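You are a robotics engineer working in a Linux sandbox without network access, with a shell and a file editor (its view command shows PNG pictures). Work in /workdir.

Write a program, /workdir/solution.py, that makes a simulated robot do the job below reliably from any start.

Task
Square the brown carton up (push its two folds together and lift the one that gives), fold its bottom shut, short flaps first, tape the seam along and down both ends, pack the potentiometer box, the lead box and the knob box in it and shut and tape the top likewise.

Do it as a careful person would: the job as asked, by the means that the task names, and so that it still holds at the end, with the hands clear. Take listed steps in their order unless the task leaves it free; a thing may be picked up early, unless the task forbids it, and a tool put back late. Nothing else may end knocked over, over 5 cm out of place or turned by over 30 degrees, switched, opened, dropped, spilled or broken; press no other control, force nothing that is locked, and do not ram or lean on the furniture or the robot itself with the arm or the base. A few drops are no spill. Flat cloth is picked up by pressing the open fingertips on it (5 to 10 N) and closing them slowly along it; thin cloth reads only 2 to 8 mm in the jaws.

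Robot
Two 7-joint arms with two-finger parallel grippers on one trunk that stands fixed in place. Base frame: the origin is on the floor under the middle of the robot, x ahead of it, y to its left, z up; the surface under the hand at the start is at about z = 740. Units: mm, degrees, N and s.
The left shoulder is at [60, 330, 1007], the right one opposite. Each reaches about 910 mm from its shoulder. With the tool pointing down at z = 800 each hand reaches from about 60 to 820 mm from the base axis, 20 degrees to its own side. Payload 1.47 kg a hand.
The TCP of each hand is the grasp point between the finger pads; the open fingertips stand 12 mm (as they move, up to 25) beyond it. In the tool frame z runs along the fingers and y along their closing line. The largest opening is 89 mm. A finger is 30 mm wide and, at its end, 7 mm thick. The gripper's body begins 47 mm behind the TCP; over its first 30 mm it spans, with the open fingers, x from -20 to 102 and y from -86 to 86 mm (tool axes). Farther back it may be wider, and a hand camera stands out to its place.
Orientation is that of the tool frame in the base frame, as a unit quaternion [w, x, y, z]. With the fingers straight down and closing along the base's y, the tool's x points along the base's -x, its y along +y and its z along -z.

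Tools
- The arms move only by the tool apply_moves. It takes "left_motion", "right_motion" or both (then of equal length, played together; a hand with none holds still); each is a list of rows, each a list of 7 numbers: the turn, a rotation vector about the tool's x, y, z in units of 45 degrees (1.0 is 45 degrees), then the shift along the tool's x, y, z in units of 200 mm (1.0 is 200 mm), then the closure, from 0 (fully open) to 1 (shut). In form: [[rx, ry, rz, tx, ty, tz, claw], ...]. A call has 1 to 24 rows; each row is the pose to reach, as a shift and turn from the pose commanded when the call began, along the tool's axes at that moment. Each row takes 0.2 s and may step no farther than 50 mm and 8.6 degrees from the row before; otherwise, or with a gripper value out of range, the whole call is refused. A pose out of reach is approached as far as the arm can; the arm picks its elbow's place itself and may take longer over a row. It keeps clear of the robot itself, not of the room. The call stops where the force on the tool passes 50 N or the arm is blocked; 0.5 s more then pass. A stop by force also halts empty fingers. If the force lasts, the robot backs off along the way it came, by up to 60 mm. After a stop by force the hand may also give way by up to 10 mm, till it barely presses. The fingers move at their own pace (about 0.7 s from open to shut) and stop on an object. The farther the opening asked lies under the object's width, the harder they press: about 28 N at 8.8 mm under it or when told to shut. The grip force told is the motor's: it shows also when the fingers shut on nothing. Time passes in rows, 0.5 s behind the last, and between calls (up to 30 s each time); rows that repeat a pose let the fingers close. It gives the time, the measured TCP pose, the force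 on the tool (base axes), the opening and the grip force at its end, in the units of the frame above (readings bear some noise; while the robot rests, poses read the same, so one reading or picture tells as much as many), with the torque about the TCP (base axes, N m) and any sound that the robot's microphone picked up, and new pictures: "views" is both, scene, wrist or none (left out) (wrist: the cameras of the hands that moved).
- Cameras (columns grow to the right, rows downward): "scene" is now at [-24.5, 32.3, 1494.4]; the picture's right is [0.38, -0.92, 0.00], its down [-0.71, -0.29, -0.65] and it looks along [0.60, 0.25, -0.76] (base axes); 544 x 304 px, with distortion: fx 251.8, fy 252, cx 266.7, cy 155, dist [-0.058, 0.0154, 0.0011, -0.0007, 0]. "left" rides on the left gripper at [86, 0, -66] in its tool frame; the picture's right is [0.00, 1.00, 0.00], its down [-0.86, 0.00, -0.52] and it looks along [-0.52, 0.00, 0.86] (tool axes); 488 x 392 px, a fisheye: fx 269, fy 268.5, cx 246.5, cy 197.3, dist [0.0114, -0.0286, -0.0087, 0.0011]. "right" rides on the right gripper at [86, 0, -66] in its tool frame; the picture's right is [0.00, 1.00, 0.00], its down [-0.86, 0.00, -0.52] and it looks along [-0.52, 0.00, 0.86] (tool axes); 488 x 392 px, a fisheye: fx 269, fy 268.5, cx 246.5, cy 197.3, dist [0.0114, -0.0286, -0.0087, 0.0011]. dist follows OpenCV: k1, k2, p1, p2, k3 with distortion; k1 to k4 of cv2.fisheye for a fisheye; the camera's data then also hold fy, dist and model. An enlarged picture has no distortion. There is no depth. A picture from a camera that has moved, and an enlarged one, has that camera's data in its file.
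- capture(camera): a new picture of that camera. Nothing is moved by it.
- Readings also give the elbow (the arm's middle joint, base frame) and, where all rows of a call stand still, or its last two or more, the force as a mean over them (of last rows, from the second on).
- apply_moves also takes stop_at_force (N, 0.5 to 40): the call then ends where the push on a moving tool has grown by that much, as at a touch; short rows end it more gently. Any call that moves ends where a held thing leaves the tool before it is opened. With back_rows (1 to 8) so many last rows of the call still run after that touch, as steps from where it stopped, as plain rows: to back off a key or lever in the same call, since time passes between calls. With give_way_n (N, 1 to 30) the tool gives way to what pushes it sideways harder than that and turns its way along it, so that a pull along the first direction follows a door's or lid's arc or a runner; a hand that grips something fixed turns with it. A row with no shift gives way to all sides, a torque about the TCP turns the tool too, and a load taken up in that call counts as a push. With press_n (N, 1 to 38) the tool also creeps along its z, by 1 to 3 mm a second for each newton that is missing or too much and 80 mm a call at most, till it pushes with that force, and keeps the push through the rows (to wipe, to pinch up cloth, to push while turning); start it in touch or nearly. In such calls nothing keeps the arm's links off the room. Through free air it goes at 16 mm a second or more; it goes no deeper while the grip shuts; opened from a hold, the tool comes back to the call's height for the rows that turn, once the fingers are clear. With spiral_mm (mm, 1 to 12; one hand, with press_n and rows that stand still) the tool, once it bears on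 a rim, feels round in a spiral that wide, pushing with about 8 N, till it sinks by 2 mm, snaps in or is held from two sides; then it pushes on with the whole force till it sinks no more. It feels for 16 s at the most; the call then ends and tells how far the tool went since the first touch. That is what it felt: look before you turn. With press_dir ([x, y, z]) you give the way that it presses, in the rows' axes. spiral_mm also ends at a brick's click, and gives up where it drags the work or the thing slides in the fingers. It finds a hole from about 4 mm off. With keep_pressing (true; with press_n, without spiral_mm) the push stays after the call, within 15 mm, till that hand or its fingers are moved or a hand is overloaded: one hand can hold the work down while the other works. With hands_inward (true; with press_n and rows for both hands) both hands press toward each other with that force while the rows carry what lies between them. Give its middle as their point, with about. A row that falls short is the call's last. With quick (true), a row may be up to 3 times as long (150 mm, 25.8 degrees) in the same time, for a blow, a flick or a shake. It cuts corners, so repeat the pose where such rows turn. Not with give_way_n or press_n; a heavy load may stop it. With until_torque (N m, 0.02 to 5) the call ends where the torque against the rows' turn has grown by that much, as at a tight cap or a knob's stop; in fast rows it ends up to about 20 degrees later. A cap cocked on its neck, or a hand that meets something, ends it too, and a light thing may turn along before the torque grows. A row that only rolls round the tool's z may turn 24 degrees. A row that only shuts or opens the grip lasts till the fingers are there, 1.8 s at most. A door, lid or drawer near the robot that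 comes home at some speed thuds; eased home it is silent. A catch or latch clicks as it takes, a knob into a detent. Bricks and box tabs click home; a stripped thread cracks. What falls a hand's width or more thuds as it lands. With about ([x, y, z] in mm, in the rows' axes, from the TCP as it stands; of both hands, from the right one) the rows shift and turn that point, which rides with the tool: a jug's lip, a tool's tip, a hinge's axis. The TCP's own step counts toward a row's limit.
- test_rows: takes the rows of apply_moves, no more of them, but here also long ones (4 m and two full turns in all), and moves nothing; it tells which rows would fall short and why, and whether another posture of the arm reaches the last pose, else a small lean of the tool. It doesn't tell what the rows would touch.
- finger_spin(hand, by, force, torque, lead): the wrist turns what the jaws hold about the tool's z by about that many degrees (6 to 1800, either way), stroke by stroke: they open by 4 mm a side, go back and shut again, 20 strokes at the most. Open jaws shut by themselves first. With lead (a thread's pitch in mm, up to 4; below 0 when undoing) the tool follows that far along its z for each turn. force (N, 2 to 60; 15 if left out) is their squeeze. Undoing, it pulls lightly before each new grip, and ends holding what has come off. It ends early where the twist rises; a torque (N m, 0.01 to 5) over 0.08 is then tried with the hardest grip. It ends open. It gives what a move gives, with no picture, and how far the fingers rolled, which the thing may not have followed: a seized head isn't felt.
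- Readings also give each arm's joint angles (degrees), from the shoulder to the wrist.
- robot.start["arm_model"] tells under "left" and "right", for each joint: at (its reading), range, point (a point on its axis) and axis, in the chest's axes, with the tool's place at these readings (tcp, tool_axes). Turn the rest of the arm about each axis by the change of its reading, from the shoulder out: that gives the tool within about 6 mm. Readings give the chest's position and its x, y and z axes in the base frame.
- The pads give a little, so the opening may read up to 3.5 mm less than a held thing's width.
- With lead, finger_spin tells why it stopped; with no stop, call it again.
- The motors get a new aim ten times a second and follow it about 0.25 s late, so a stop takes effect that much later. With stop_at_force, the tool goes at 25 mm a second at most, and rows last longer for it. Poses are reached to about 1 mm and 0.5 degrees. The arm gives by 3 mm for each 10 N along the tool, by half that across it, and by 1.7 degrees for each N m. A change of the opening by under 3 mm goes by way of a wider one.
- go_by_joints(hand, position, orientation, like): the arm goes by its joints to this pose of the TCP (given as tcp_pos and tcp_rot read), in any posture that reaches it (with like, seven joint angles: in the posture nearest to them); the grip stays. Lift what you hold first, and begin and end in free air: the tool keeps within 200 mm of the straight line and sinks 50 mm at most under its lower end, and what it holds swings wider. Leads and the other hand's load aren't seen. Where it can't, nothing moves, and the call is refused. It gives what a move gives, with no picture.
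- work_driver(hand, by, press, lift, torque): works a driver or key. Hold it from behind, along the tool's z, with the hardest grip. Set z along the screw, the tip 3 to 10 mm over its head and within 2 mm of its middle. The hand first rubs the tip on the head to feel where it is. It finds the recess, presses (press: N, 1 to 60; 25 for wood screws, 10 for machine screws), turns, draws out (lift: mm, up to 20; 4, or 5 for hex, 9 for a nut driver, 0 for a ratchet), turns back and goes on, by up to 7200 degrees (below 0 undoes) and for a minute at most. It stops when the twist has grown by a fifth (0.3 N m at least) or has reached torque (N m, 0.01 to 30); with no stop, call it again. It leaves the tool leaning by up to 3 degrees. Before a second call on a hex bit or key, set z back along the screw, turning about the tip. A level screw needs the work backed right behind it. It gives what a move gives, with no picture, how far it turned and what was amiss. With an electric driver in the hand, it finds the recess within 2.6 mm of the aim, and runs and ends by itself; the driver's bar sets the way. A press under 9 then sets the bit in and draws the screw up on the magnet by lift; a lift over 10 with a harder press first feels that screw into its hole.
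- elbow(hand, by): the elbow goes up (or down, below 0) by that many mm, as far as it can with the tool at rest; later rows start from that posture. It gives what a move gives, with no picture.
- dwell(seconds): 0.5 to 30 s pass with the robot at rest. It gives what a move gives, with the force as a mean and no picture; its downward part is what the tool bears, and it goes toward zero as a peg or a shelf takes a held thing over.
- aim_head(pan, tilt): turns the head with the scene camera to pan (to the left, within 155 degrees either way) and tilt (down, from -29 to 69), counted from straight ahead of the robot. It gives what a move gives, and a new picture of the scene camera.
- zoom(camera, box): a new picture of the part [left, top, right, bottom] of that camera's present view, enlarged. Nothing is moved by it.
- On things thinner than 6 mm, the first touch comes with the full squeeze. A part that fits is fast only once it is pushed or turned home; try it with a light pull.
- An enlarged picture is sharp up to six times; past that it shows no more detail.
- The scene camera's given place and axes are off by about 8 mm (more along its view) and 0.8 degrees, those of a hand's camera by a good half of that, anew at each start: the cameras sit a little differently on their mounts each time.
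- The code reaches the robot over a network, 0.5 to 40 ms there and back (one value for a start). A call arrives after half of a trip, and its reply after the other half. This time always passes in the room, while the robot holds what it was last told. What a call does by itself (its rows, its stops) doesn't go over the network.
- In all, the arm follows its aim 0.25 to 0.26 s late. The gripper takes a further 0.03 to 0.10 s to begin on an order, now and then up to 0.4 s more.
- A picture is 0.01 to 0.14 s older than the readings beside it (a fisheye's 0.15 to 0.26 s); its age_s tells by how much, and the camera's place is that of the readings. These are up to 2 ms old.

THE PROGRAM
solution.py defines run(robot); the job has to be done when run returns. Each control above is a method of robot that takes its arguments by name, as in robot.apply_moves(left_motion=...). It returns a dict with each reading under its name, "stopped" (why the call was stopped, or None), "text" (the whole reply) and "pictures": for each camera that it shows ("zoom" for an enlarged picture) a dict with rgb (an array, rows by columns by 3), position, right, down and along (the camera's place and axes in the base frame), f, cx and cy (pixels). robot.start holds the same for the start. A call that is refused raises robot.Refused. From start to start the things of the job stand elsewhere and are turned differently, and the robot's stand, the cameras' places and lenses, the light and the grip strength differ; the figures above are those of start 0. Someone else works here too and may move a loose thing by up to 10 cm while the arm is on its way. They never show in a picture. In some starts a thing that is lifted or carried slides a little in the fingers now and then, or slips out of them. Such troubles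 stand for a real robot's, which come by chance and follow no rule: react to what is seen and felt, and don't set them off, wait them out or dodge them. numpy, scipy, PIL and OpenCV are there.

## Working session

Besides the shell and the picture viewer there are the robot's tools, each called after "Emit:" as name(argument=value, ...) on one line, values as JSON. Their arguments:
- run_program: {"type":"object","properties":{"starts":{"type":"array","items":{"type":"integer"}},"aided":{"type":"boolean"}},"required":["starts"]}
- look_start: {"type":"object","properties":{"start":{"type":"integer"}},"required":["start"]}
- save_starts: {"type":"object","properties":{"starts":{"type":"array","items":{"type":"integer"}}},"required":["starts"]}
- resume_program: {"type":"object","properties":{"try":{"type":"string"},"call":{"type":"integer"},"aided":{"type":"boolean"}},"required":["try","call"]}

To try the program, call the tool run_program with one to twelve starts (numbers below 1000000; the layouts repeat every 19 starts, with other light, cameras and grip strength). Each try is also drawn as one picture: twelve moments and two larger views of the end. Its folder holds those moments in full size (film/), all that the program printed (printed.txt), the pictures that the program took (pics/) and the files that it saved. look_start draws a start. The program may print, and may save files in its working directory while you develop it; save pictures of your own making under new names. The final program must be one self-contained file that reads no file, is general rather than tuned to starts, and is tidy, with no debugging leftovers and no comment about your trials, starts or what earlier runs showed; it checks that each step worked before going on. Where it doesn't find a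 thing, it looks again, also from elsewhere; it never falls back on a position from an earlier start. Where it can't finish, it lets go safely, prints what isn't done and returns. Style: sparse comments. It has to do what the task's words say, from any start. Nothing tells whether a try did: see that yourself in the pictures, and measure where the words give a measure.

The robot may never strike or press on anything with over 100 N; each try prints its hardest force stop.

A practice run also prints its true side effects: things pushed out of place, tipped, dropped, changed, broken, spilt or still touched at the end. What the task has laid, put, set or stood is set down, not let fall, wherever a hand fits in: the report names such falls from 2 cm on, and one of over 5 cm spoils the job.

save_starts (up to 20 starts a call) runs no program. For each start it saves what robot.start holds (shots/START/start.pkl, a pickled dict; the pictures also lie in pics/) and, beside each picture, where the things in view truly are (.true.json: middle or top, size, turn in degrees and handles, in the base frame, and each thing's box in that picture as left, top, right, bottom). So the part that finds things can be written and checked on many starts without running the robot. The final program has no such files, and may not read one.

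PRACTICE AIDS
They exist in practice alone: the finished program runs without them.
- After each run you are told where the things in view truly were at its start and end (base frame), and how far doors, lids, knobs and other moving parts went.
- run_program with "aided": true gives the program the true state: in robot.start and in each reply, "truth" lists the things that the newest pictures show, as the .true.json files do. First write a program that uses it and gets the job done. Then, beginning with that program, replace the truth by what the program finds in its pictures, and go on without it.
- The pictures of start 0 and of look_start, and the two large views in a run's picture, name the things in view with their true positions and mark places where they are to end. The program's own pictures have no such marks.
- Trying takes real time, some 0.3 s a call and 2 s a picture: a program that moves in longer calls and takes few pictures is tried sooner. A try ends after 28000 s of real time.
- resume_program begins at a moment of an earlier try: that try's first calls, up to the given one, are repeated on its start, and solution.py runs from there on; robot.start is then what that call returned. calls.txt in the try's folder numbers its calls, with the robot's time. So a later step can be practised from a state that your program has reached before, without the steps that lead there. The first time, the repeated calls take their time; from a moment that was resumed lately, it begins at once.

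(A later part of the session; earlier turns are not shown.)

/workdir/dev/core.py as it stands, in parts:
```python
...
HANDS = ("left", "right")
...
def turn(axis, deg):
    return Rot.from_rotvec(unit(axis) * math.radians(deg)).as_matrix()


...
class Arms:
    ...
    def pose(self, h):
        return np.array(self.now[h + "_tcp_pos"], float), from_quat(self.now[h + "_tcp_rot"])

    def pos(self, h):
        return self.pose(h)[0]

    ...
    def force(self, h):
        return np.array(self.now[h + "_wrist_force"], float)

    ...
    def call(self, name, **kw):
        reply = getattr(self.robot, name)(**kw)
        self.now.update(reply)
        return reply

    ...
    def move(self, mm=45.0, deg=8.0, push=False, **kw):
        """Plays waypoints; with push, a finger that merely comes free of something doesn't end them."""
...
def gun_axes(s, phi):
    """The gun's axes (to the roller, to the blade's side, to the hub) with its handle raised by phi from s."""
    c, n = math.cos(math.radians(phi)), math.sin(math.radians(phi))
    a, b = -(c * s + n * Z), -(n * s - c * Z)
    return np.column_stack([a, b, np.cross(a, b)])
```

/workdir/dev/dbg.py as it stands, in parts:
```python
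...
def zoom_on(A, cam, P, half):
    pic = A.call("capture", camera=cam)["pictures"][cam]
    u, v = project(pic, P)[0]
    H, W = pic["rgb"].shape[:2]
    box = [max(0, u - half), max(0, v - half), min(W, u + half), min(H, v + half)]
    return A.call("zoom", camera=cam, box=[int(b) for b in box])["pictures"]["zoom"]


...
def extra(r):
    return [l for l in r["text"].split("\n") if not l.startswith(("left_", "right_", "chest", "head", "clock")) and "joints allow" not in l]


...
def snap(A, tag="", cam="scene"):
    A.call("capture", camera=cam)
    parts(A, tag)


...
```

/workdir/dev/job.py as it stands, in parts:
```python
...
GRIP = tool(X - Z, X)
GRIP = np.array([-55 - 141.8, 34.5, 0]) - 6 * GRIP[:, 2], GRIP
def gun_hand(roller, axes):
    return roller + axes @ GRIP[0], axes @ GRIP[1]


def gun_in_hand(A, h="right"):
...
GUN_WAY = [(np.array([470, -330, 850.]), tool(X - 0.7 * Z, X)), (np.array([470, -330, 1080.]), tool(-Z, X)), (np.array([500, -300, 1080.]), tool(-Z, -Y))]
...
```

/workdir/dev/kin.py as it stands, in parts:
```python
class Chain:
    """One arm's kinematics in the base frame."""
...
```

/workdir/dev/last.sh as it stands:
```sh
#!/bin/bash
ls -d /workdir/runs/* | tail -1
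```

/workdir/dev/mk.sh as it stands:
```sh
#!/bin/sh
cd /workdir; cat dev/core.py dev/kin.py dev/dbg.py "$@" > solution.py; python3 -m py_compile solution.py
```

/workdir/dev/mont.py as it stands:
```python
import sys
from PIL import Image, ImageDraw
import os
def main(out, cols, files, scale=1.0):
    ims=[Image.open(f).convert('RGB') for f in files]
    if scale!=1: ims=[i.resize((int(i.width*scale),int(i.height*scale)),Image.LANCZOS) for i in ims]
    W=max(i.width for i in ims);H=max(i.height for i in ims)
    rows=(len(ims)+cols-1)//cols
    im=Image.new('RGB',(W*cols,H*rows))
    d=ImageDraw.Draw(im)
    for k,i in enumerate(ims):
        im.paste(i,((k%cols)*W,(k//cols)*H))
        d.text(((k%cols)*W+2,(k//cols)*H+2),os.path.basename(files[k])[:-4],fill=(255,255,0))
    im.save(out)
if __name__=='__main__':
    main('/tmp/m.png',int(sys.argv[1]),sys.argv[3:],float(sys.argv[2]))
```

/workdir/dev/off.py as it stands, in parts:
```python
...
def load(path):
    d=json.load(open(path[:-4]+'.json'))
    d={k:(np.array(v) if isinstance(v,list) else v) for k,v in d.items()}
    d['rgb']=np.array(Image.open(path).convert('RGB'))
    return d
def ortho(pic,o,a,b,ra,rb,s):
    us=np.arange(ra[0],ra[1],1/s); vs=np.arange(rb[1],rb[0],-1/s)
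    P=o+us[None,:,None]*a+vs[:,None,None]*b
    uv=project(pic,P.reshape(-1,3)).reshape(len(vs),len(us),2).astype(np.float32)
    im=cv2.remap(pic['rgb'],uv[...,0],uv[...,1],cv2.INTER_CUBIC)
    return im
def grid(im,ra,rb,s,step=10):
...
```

View /tmp/m.png

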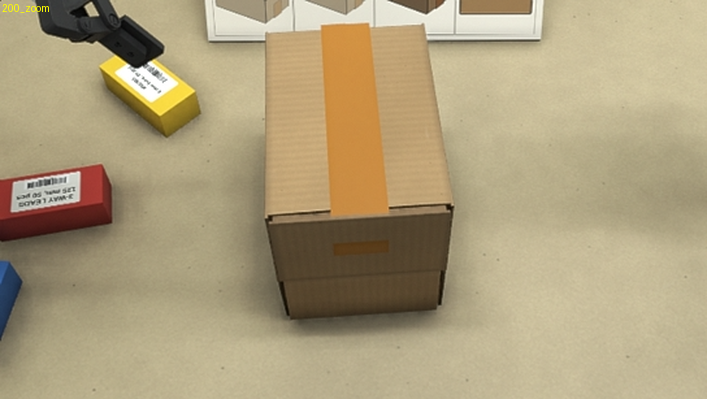

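```bash
cd /workdir
d=$(dev/last.sh); head -142 $d/calls.txt | tail -5; cat > /tmp/t.py <<'E'
exec(open('/workdir/dev/off.py').read())
pic=load(sorted(glob.glob('/workdir/runs/035_start17/pics/*zoom.png'))[-1])
u=turn(Z,4)@X;v=np.cross(Z,u);c=np.array([480.5,31.5,866])
a=grid(ortho(pic,c-113.75*u,-v,Z,(-90,90),(-130,70),3),(-90,90),(-130,70),3)
pic=load(sorted(glob.glob('/workdir/runs/034_start17/pics/*zoom.png'))[-1])
u=turn(Z,5)@X;v=np.cross(Z,u);c=np.array([482,27.5,866])
b=grid(ortho(pic,c+113.75*u,v,Z,(-90,90),(-130,70),3),(-90,90),(-130,70),3)
Image.fromarray(np.hstack([a,b])).save('/tmp/m.png')
E
python3 /tmp/t.py
```

```text
138 207.8 s apply_moves
139 212.3 s apply_moves
140 213.8 s apply_moves
141 215.0 s apply_moves
142 221.4 s apply_moves
```

View /tmp/m.png

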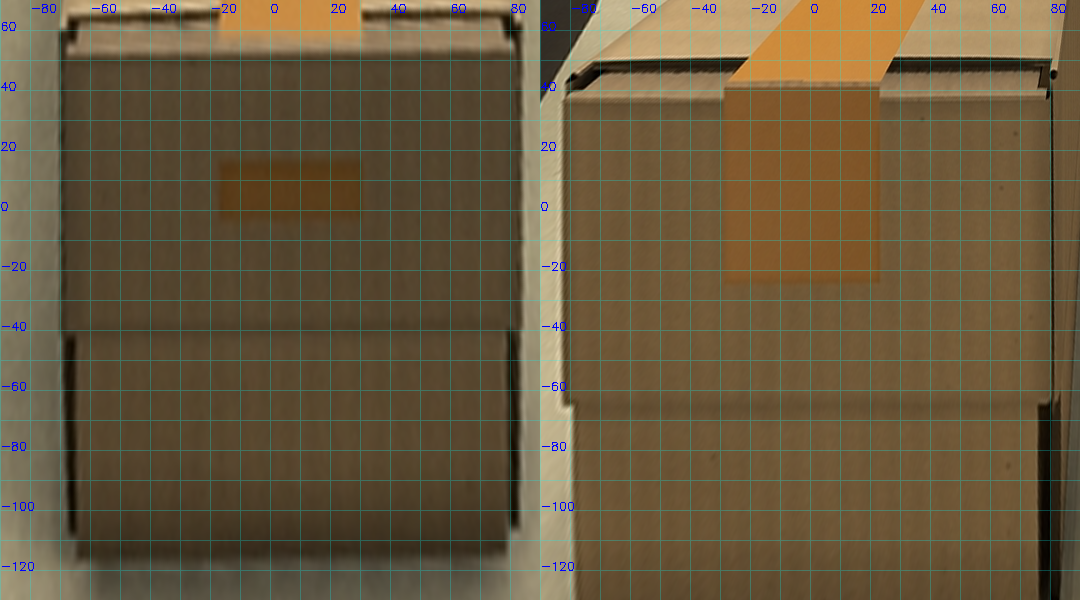

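```bash
cd /workdir; cat > dev/e1.py <<'E'


def run(robot):
    A = Arms(robot)
    K = {h: Chain(robot.start, h) for h in HANDS}
    A.claw = {"left": 0, "right": 1.0}
    c, u = np.array([468, 22, 866]), turn(Z, 1) @ X
    v = np.cross(Z, u)
    def at(s, z, phi):
        return gun_hand(c + s * u + z * Z, gun_axes(-u, phi))
    def where():
        p, R = A.pose("right")
        G = R @ GRIP[1].T
        r = p - G @ GRIP[0] - c + G[:, 1] * 4.5 * (A.now["right_wrist_torque"] @ G[:, 2])
        return np.round([r @ u, r @ v, r[2], math.degrees(math.atan2(-G[2, 0], G[:, 0] @ u))], 1)
    def push():
        f = A.force("right") + 3.9 * Z
        return np.array([f @ u, f[2]])
    def tell(tag, r):
        print(tag, where(), "f", push().round(1), "T", A.now["right_wrist_torque"][1], "FL", A.force("left"), [e[:50] for e in extra(r) if "stops so" not in e])
    def go(tag, *w, **kw):
        r = A.move(right=[at(*x) for x in w], **kw); tell(tag, r); return r
    tell("start", {"text": ""})
    phi = 40
    off = 0
    for s, z, a in ((-112, 59, 0), (-116, 58.5, 25), (-119, 56.5, 45), (-121, 54, 60), (-121, 51, 80), (-120.5, 47, 90), (-120, 40, 90), (-120, 30, 90), (-120, 20, 90), (-120, 10, 90), (-120, 0, 90), (-120, -10, 90), (-120, -20, 90)):
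        n = np.array([-math.sin(math.radians(a)), math.cos(math.radians(a))])
        w = (s - off * n[0], z - off * n[1], phi)
        go("%s %.1f" % ((s, z), off), w, w, w, stop_at_force=20)
        off += np.clip((5 - np.linalg.norm(push())) * 0.4, -2, 2)
    A.call("capture", camera="scene")
    for phi in (43, 46, 49, 52, 55):
        w = (w[0] - 0.7, w[1], phi)
        if "snap" in go("cut", w, w, w, stop_at_force=15)["text"]:
            break
    w = (w[0] - 40, w[1], phi)
    go("away", w, w, w, stop_at_force=20)
    A.move(right=[(A.pos("right") + 120 * Z - 100 * Y,), GUN_WAY[-1]], left=[(A.pos("left") + 120 * Z + 100 * Y,)], push=True, mm=30, deg=6)
    zoom_on(A, "scene", c - 60 * u + 20 * Z, 50); snap(A); gun_in_hand(A)
E
dev/mk.sh dev/job.py dev/e1.py
```

```text
(no output)
```

Emit:
resume_program(try="035_start17", call=142, aided=true)

```text
start 17: the program ran to its end; ended at 258 s after 25 calls; force stops 0; side effects: tape gun is still touched; picture: runs/036_start17/film.png
truly, at the start (base frame, mm): brown carton middle [468.0, 87.0, 742.0], turned -90.0 degrees; potentiometer box middle [353.0, 400.0, 760.0], turned 176.0 degrees; brown carton inside top [423.0, 87.0, 818.0], turned -90.0 degrees; lead box middle [492.0, 354.0, 760.0], turned 102.0 degrees; knob box middle [649.0, 271.0, 760.0], turned 50.0 degrees; brown carton back wall middle [468.0, -62.0, 751.0], turned to 178.0 degrees (shut 90.0, open 0.0); brown carton back bottom flap middle [379.0, -62.0, 751.0], turned to 0.0 degrees (shut 90.0, open 0.0); brown carton back top flap middle [557.0, -62.0, 751.0], turned to 0.0 degrees (shut 90.0, open 0.0); brown carton left wall middle [468.0, 123.0, 748.0], turned to 2.0 degrees (shut 90.0, open 0.0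); brown carton front bottom flap middle [379.0, 87.0, 742.0], turned to 0.0 degrees (shut 90.0, open 0.0); brown carton front top flap middle [557.0, 87.0, 742.0], turned to 0.0 degrees (shut 90.0, open 0.0); brown carton left bottom flap middle [383.0, 123.0, 748.0], turned to 0.0 degrees (shut 90.0, open 0.0); brown carton left top flap middle [553.0, 123.0, 748.0], turned to 0.0 degrees (shut 90.0, open 0.0); red tape gun middle [497.0, -324.0, 769.0], turned 10.0 degrees; carton leaflet middle [847.0, 13.0, 873.0], turned -90.0 degrees
truly, at the end (base frame, mm): brown carton middle [472.0, 108.0, 866.0], turned -175.0 degrees; potentiometer box middle [353.0, 400.0, 760.0], turned 176.0 degrees; brown carton inside top [478.0, 32.0, 911.0], turned -175.0 degrees; lead box middle [492.0, 354.0, 760.0], turned 102.0 degrees; knob box middle [654.0, 277.0, 760.0], turned 47.0 degrees; red tape gun middle [519.0, -337.0, 1025.0], turned -91.0 degrees; brown carton front bottom flap middle [475.0, 70.0, 918.0], turned to 89.3 degrees (shut 90.0, open 0.0); brown carton left bottom flap middle [551.0, 37.0, 913.0], turned to 89.7 degrees (shut 90.0, open 0.0); brown carton right bottom flap middle [404.0, 25.0, 913.0], turned to 89.7 degrees (shut 90.0, open 0.0); brown carton back bottom flap middle [480.0, -7.0, 917.0], turned to 89.5 degrees (shut 90.0, open 0.0); brown carton right wall middle [366.0, 22.0, 866.0], turned to 89.7 degrees (shut 90.0, open 0.0); brown carton front top flap middle [472.0, 107.0, 778.0], turned to 2.0 degrees (shut 90.0, open 0.0); brown carton back wall middle [483.0, -45.0, 866.0], turned to 90.3 degrees (shut 90.0, open 0.0); brown carton left top flap middle [588.0, 40.0, 782.0], turned to 0.9 degrees (shut 90.0, open 0.0); brown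 carton right top flap middle [366.0, 23.0, 782.0], turned to -0.0 degrees (shut 90.0, open 0.0); brown carton back top flap middle [483.0, -45.0, 778.0], turned to 0.3 degrees (shut 90.0, open 0.0)
truly, parts that move: brown carton back wall turns from 90 (shut) to 0 (open) degrees: 178 at the start, 90.3 to 178 on the way, 90.3 at the end; brown carton back bottom flap turns from 90 (shut) to 0 (open) degrees: 0 at the start, 0 to 89.7 on the way, 89.5 at the end; brown carton back top flap turns from 90 (shut) to 0 (open) degrees: 0 at the start, 0 to 0.3 on the way, 0.3 at the end; brown carton left wall turns from 90 (shut) to 0 (open) degrees: 2 at the start, 2 to 89.7 on the way, 89.7 at the end; brown carton front bottom flap turns from 90 (shut) to 0 (open) degrees: 0 at the start, 0 to 89.4 on the way, 89.3 at the end; brown carton front top flap turns from 90 (shut) to 0 (open) degrees: 0 at the start, 0 to 2.8 on the way, 2 at the end; brown carton left bottom flap turns from 90 (shut) to 0 (open) degrees: 0 at the start, 0 to 89.7 on the way, 89.7 at the end; brown carton left top flap turns from 90 (shut) to 0 (open) degrees: 0 at the start, 0 to 0.9 on the way, 0.9 at the end
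start [-26.4   1.5  65.8  56.3] f [ 2.1 11.4] T -0.95 FL [-4.7 -0.8 14.3] ['']
(-112, 59) 0.0 [-120.2   -2.3   55.8   42. ] f [-3.5  6.5] T 0.04 FL [-2.1 -0.3 13.1] ['heard: rip, rip, rip, rip']
(-116, 58.5) -1.0 [-126.5   -1.3   49.6   42.9] f [-0.3 -1. ] T 0.33 FL [-2.9 -0.5 13.7] []
(-119, 56.5) 0.6 [-129.5   -0.9   46.7   42.9] f [ 0.  -0.1] T 0.31 FL [-2.8 -0.7 14.1] []
(-121, 54) 2.6 [-128.1    0.5   45.1   42.5] f [ 0.4 -0.5] T 0.33 FL [-2.6  0.1 13.9] []
(-121, 51) 4.3 [-128.1   -0.6   41.3   42.7] f [-0.8 -0.8] T 0.5 FL [-2.6 -0.3 13.6] []
(-120.5, 47) 5.9 [-126.9   -1.8   37.2   42.8] f [-1.5 -0.3] T 0.62 FL [-2.9 -0.2 13. ] []
(-120, 40) 7.3 [-126.9   -0.7   28.4   43.1] f [-3.1 -0.1] T 0.75 FL [-1.4  0.2 12.8] []
(-120, 30) 8.0 [-126.    -1.    18.9   43.1] f [-3.7 -0.3] T 0.78 FL [-1.4 -1.2 13.6] []
(-120, 20) 8.5 [-126.2   -0.9    7.    43.2] f [-3.2  0.7] T 0.83 FL [-1.8 -1.  13.1] []
(-120, 10) 9.2 [-126.    -0.2   -2.5   43.2] f [-3.5  1.2] T 0.88 FL [-1.3  0.2 12.7] ['heard: rip']
(-120, 0) 9.8 [-1.254e+02 -1.000e-01 -1.320e+01  4.330e+01] f [-3.4  0.2] T 0.93 FL [ 1.1 -0.4 12.5] []
(-120, -10) 10.4 [-125.1    0.6  -23.5   43.3] f [-3.8 -0.3] T 0.93 FL [ 0.   0.9 13.3] []
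(-120, -20) 10.9 [-124.1   -1.8  -29.8   42.8] f [-0.7  0.3] T 0.62 FL [-0.5 -0.5 12.9] []
cut [-125.2   -0.8  -28.7   45.5] f [-5.2  1.1] T 0.57 FL [-0.6 -0.7 12.1] []
cut [-126.5   -0.   -29.6   48.6] f [-6.1  3. ] T 0.54 FL [ 2.3  0.  10.9] []
cut [-128.9   -0.7  -28.7   51.8] f [-6.5  2. ] T 0.57 FL [ 3.7 -0.3  9.9] []
cut [-1.298e+02 -1.000e-01 -2.790e+01  5.480e+01] f [-6.6  3.1] T 0.66 FL [ 4.1 -0.2  8.6] []
cut [-132.     0.2  -26.8   58. ] f [-9.5  5.2] T 0.78 FL [4.2 0.5 7.9] []
away [-162.8   -1.9  -24.7   57.2] f [-0.3 -0.6] T 0.24 FL [2.7 0.5 8.6] []
 Bbf=90 bw=90 fbf=89 ftf=2 lbf=90 ltf=1 lw=90 rbf=90 rtf=-0 rw=90 carton [472.0, 108.0, 866.0] yaw -175.0 tilt 90 z [816.0, 917.0]
gun in tool: centre [ 39.  -16.8  52.7] handle [-20.1  -0.5 -20.2] angle 39.1 tilt 52
```

```bash
cd /workdir; d=$(dev/last.sh); python3 dev/mont.py 1 1.0 $d/pics/*zoom.png
```

```text
(no output)
```

View /tmp/m.png

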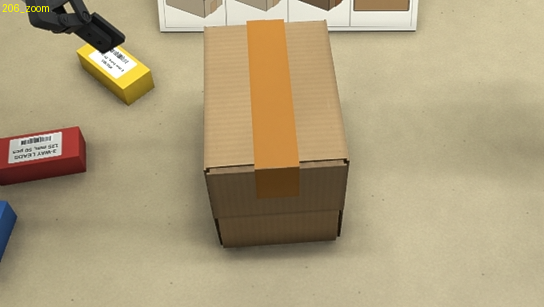

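```bash
cd /workdir; d=$(dev/last.sh); tail -26 $d/calls.txt | tr '\n' ';'; cat > dev/e1.py <<'E'


def run(robot):
    A = Arms(robot)
    A.claw = {"left": 0, "right": 1.0}
    p, R = A.pose("right")
    for d in ((0, -5), (-10, -5), (-20, -5), (-30, -5), (-40, -5), (-50, -5), (-50, 10), (-50, 30), (-50, 60), (-50, 100)):
        r = A.move(right=[(p + d[0] * X + d[1] * Z,)] * 2)
        print(d, A.force("right"), A.now["right_wrist_torque"], extra(r))
        if d in ((-20, -5), (-50, 10)):
            A.call("capture", camera="right"); zoom_on(A, "scene", np.array([350, 22, 860.]), 40)
E
dev/mk.sh dev/job.py dev/e1.py
```

```text
142 221.4 s apply_moves;143 227.8 s apply_moves;144 228.9 s apply_moves;145 230.0 s apply_moves;146 231.1 s apply_moves;147 232.2 s apply_moves;148 233.3 s apply_moves;149 234.5 s apply_moves;150 235.8 s apply_moves;151 237.1 s apply_moves;152 238.4 s apply_moves;153 239.8 s apply_moves;154 241.4 s apply_moves;155 242.7 s apply_moves;156 242.7 s capture;157 244.0 s apply_moves;158 245.3 s apply_moves;159 246.7 s apply_moves;160 248.0 s apply_moves;161 249.3 s apply_moves;162 251.8 s apply_moves;163 252.8 s apply_moves;164 257.5 s apply_moves;165 257.5 s capture;166 257.6 s zoom;167 257.6 s capture;
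```

Emit:
resume_program(try="036_start17", call=153, aided=true)

```text
start 17: the program ran to its end; ended at 249 s after 16 calls; force stops 0; side effects: carton front bottom is still touched; tape gun is still touched; picture: runs/037_start17/film.png
truly, at the start (base frame, mm): brown carton middle [468.0, 87.0, 742.0], turned -90.0 degrees; potentiometer box middle [353.0, 400.0, 760.0], turned 176.0 degrees; brown carton inside top [423.0, 87.0, 818.0], turned -90.0 degrees; lead box middle [492.0, 354.0, 760.0], turned 102.0 degrees; knob box middle [649.0, 271.0, 760.0], turned 50.0 degrees; brown carton back wall middle [468.0, -62.0, 751.0], turned to 178.0 degrees (shut 90.0, open 0.0); brown carton back bottom flap middle [379.0, -62.0, 751.0], turned to 0.0 degrees (shut 90.0, open 0.0); brown carton back top flap middle [557.0, -62.0, 751.0], turned to 0.0 degrees (shut 90.0, open 0.0); brown carton left wall middle [468.0, 123.0, 748.0], turned to 2.0 degrees (shut 90.0, open 0.0); brown carton front bottom flap middle [379.0, 87.0, 742.0], turned to 0.0 degrees (shut 90.0, open 0.0); brown carton front top flap middle [557.0, 87.0, 742.0], turned to 0.0 degrees (shut 90.0, open 0.0); brown carton left bottom flap middle [383.0, 123.0, 748.0], turned to 0.0 degrees (shut 90.0, open 0.0); brown carton left top flap middle [553.0, 123.0, 748.0], turned to 0.0 degrees (shut 90.0, open 0.0); red tape gun middle [497.0, -324.0, 769.0], turned 10.0 degrees; carton leaflet middle [847.0, 13.0, 873.0], turned -90.0 degrees
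truly, at the end (base frame, mm): brown carton middle [468.0, 102.0, 866.0], turned -178.0 degrees; potentiometer box middle [353.0, 400.0, 760.0], turned 176.0 degrees; brown carton inside top [471.0, 25.0, 911.0], turned -178.0 degrees; lead box middle [492.0, 354.0, 760.0], turned 102.0 degrees; knob box middle [654.0, 277.0, 760.0], turned 47.0 degrees; brown carton front bottom flap middle [469.0, 64.0, 917.0], turned to 89.3 degrees (shut 90.0, open 0.0); red tape gun middle [226.0, 19.0, 1091.0], turned 3.0 degrees; brown carton left bottom flap middle [544.0, 27.0, 913.0], turned to 89.7 degrees (shut 90.0, open 0.0); brown carton right bottom flap middle [397.0, 23.0, 913.0], turned to 89.7 degrees (shut 90.0, open 0.0); brown carton back bottom flap middle [471.0, -14.0, 917.0], turned to 89.6 degrees (shut 90.0, open 0.0); brown carton right wall middle [358.0, 22.0, 866.0], turned to 89.7 degrees (shut 90.0, open 0.0); brown carton back wall middle [472.0, -52.0, 866.0], turned to 90.3 degrees (shut 90.0, open 0.0); brown carton front top flap middle [468.0, 101.0, 778.0], turned to 1.8 degrees (shut 90.0, open 0.0); brown carton left top flap middle [581.0, 28.0, 781.0], turned to 0.9 degrees (shut 90.0, open 0.0); brown carton right top flap middle [358.0, 22.0, 781.0], turned to -0.0 degrees (shut 90.0, open 0.0); brown carton back top flap middle [472.0, -52.0, 778.0], turned to 0.3 degrees (shut 90.0, open 0.0)
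truly, parts that move: brown carton back wall turns from 90 (shut) to 0 (open) degrees: 178 at the start, 90.3 to 178 on the way, 90.3 at the end; brown carton back bottom flap turns from 90 (shut) to 0 (open) degrees: 0 at the start, 0 to 89.7 on the way, 89.6 at the end; brown carton back top flap turns from 90 (shut) to 0 (open) degrees: 0 at the start, 0 to 0.3 on the way, 0.3 at the end; brown carton left wall turns from 90 (shut) to 0 (open) degrees: 2 at the start, 2 to 89.7 on the way, 89.7 at the end; brown carton front bottom flap turns from 90 (shut) to 0 (open) degrees: 0 at the start, 0 to 89.4 on the way, 89.3 at the end; brown carton front top flap turns from 90 (shut) to 0 (open) degrees: 0 at the start, 0 to 1.8 on the way, 1.8 at the end; brown carton left bottom flap turns from 90 (shut) to 0 (open) degrees: 0 at the start, 0 to 89.7 on the way, 89.7 at the end; brown carton left top flap turns from 90 (shut) to 0 (open) degrees: 0 at the start, 0 to 0.9 on the way, 0.9 at the end
(0, -5) [-2.5 -0.7 -4.4] [-0.04, 0.8, 0.01] ['stops so far: 1, the hardest at 58 N']
(-10, -5) [-0.2 -0.5 -4.4] [-0.04, 0.35, -0.04] ['stops so far: 1, the hardest at 58 N']
(-20, -5) [-0.4  0.4 -4. ] [-0.05, 0.3, -0.02] ['stops so far: 1, the hardest at 58 N']
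(-30, -5) [-0.3  0.4 -3.3] [-0.02, 0.32, 0.01] ['stops so far: 1, the hardest at 58 N']
(-40, -5) [ 0.2  0.  -4.1] [-0.02, 0.29, -0.03] ['stops so far: 1, the hardest at 58 N']
(-50, -5) [ 0.6  1.1 -3.6] [-0.02, 0.3, 0.0] ['stops so far: 1, the hardest at 58 N']
(-50, 10) [ 0.3  0.2 -4.1] [-0.01, 0.31, 0.0] ['stops so far: 1, the hardest at 58 N']
(-50, 30) [-0.5  0.2 -3.7] [-0.05, 0.31, 0.03] ['stops so far: 1, the hardest at 58 N']
(-50, 60) [-0.7  0.5 -3.4] [-0.03, 0.31, -0.03] ['stops so far: 1, the hardest at 58 N']
(-50, 100) [ 0.7 -0.4 -4.8] [0.0, 0.29, -0.02] ['heard: snap', 'stops so far: 1, the hardest at 58 N']
```

```bash
cd /workdir; d=$(dev/last.sh); python3 dev/mont.py 2 1.0 $d/pics/*zoom.png
```

```text
(no output)
```

```bash
cd /workdir; ls; ls dev
```

```text
__pycache__
dev
pics
runs
shots
solution.py
start0
core.py
dbg.py
e1.py
e2.py
e_flaps.py
exp_square.py
job.py
kin.py
last.sh
mk.sh
mont.py
off.py
plan.py
```

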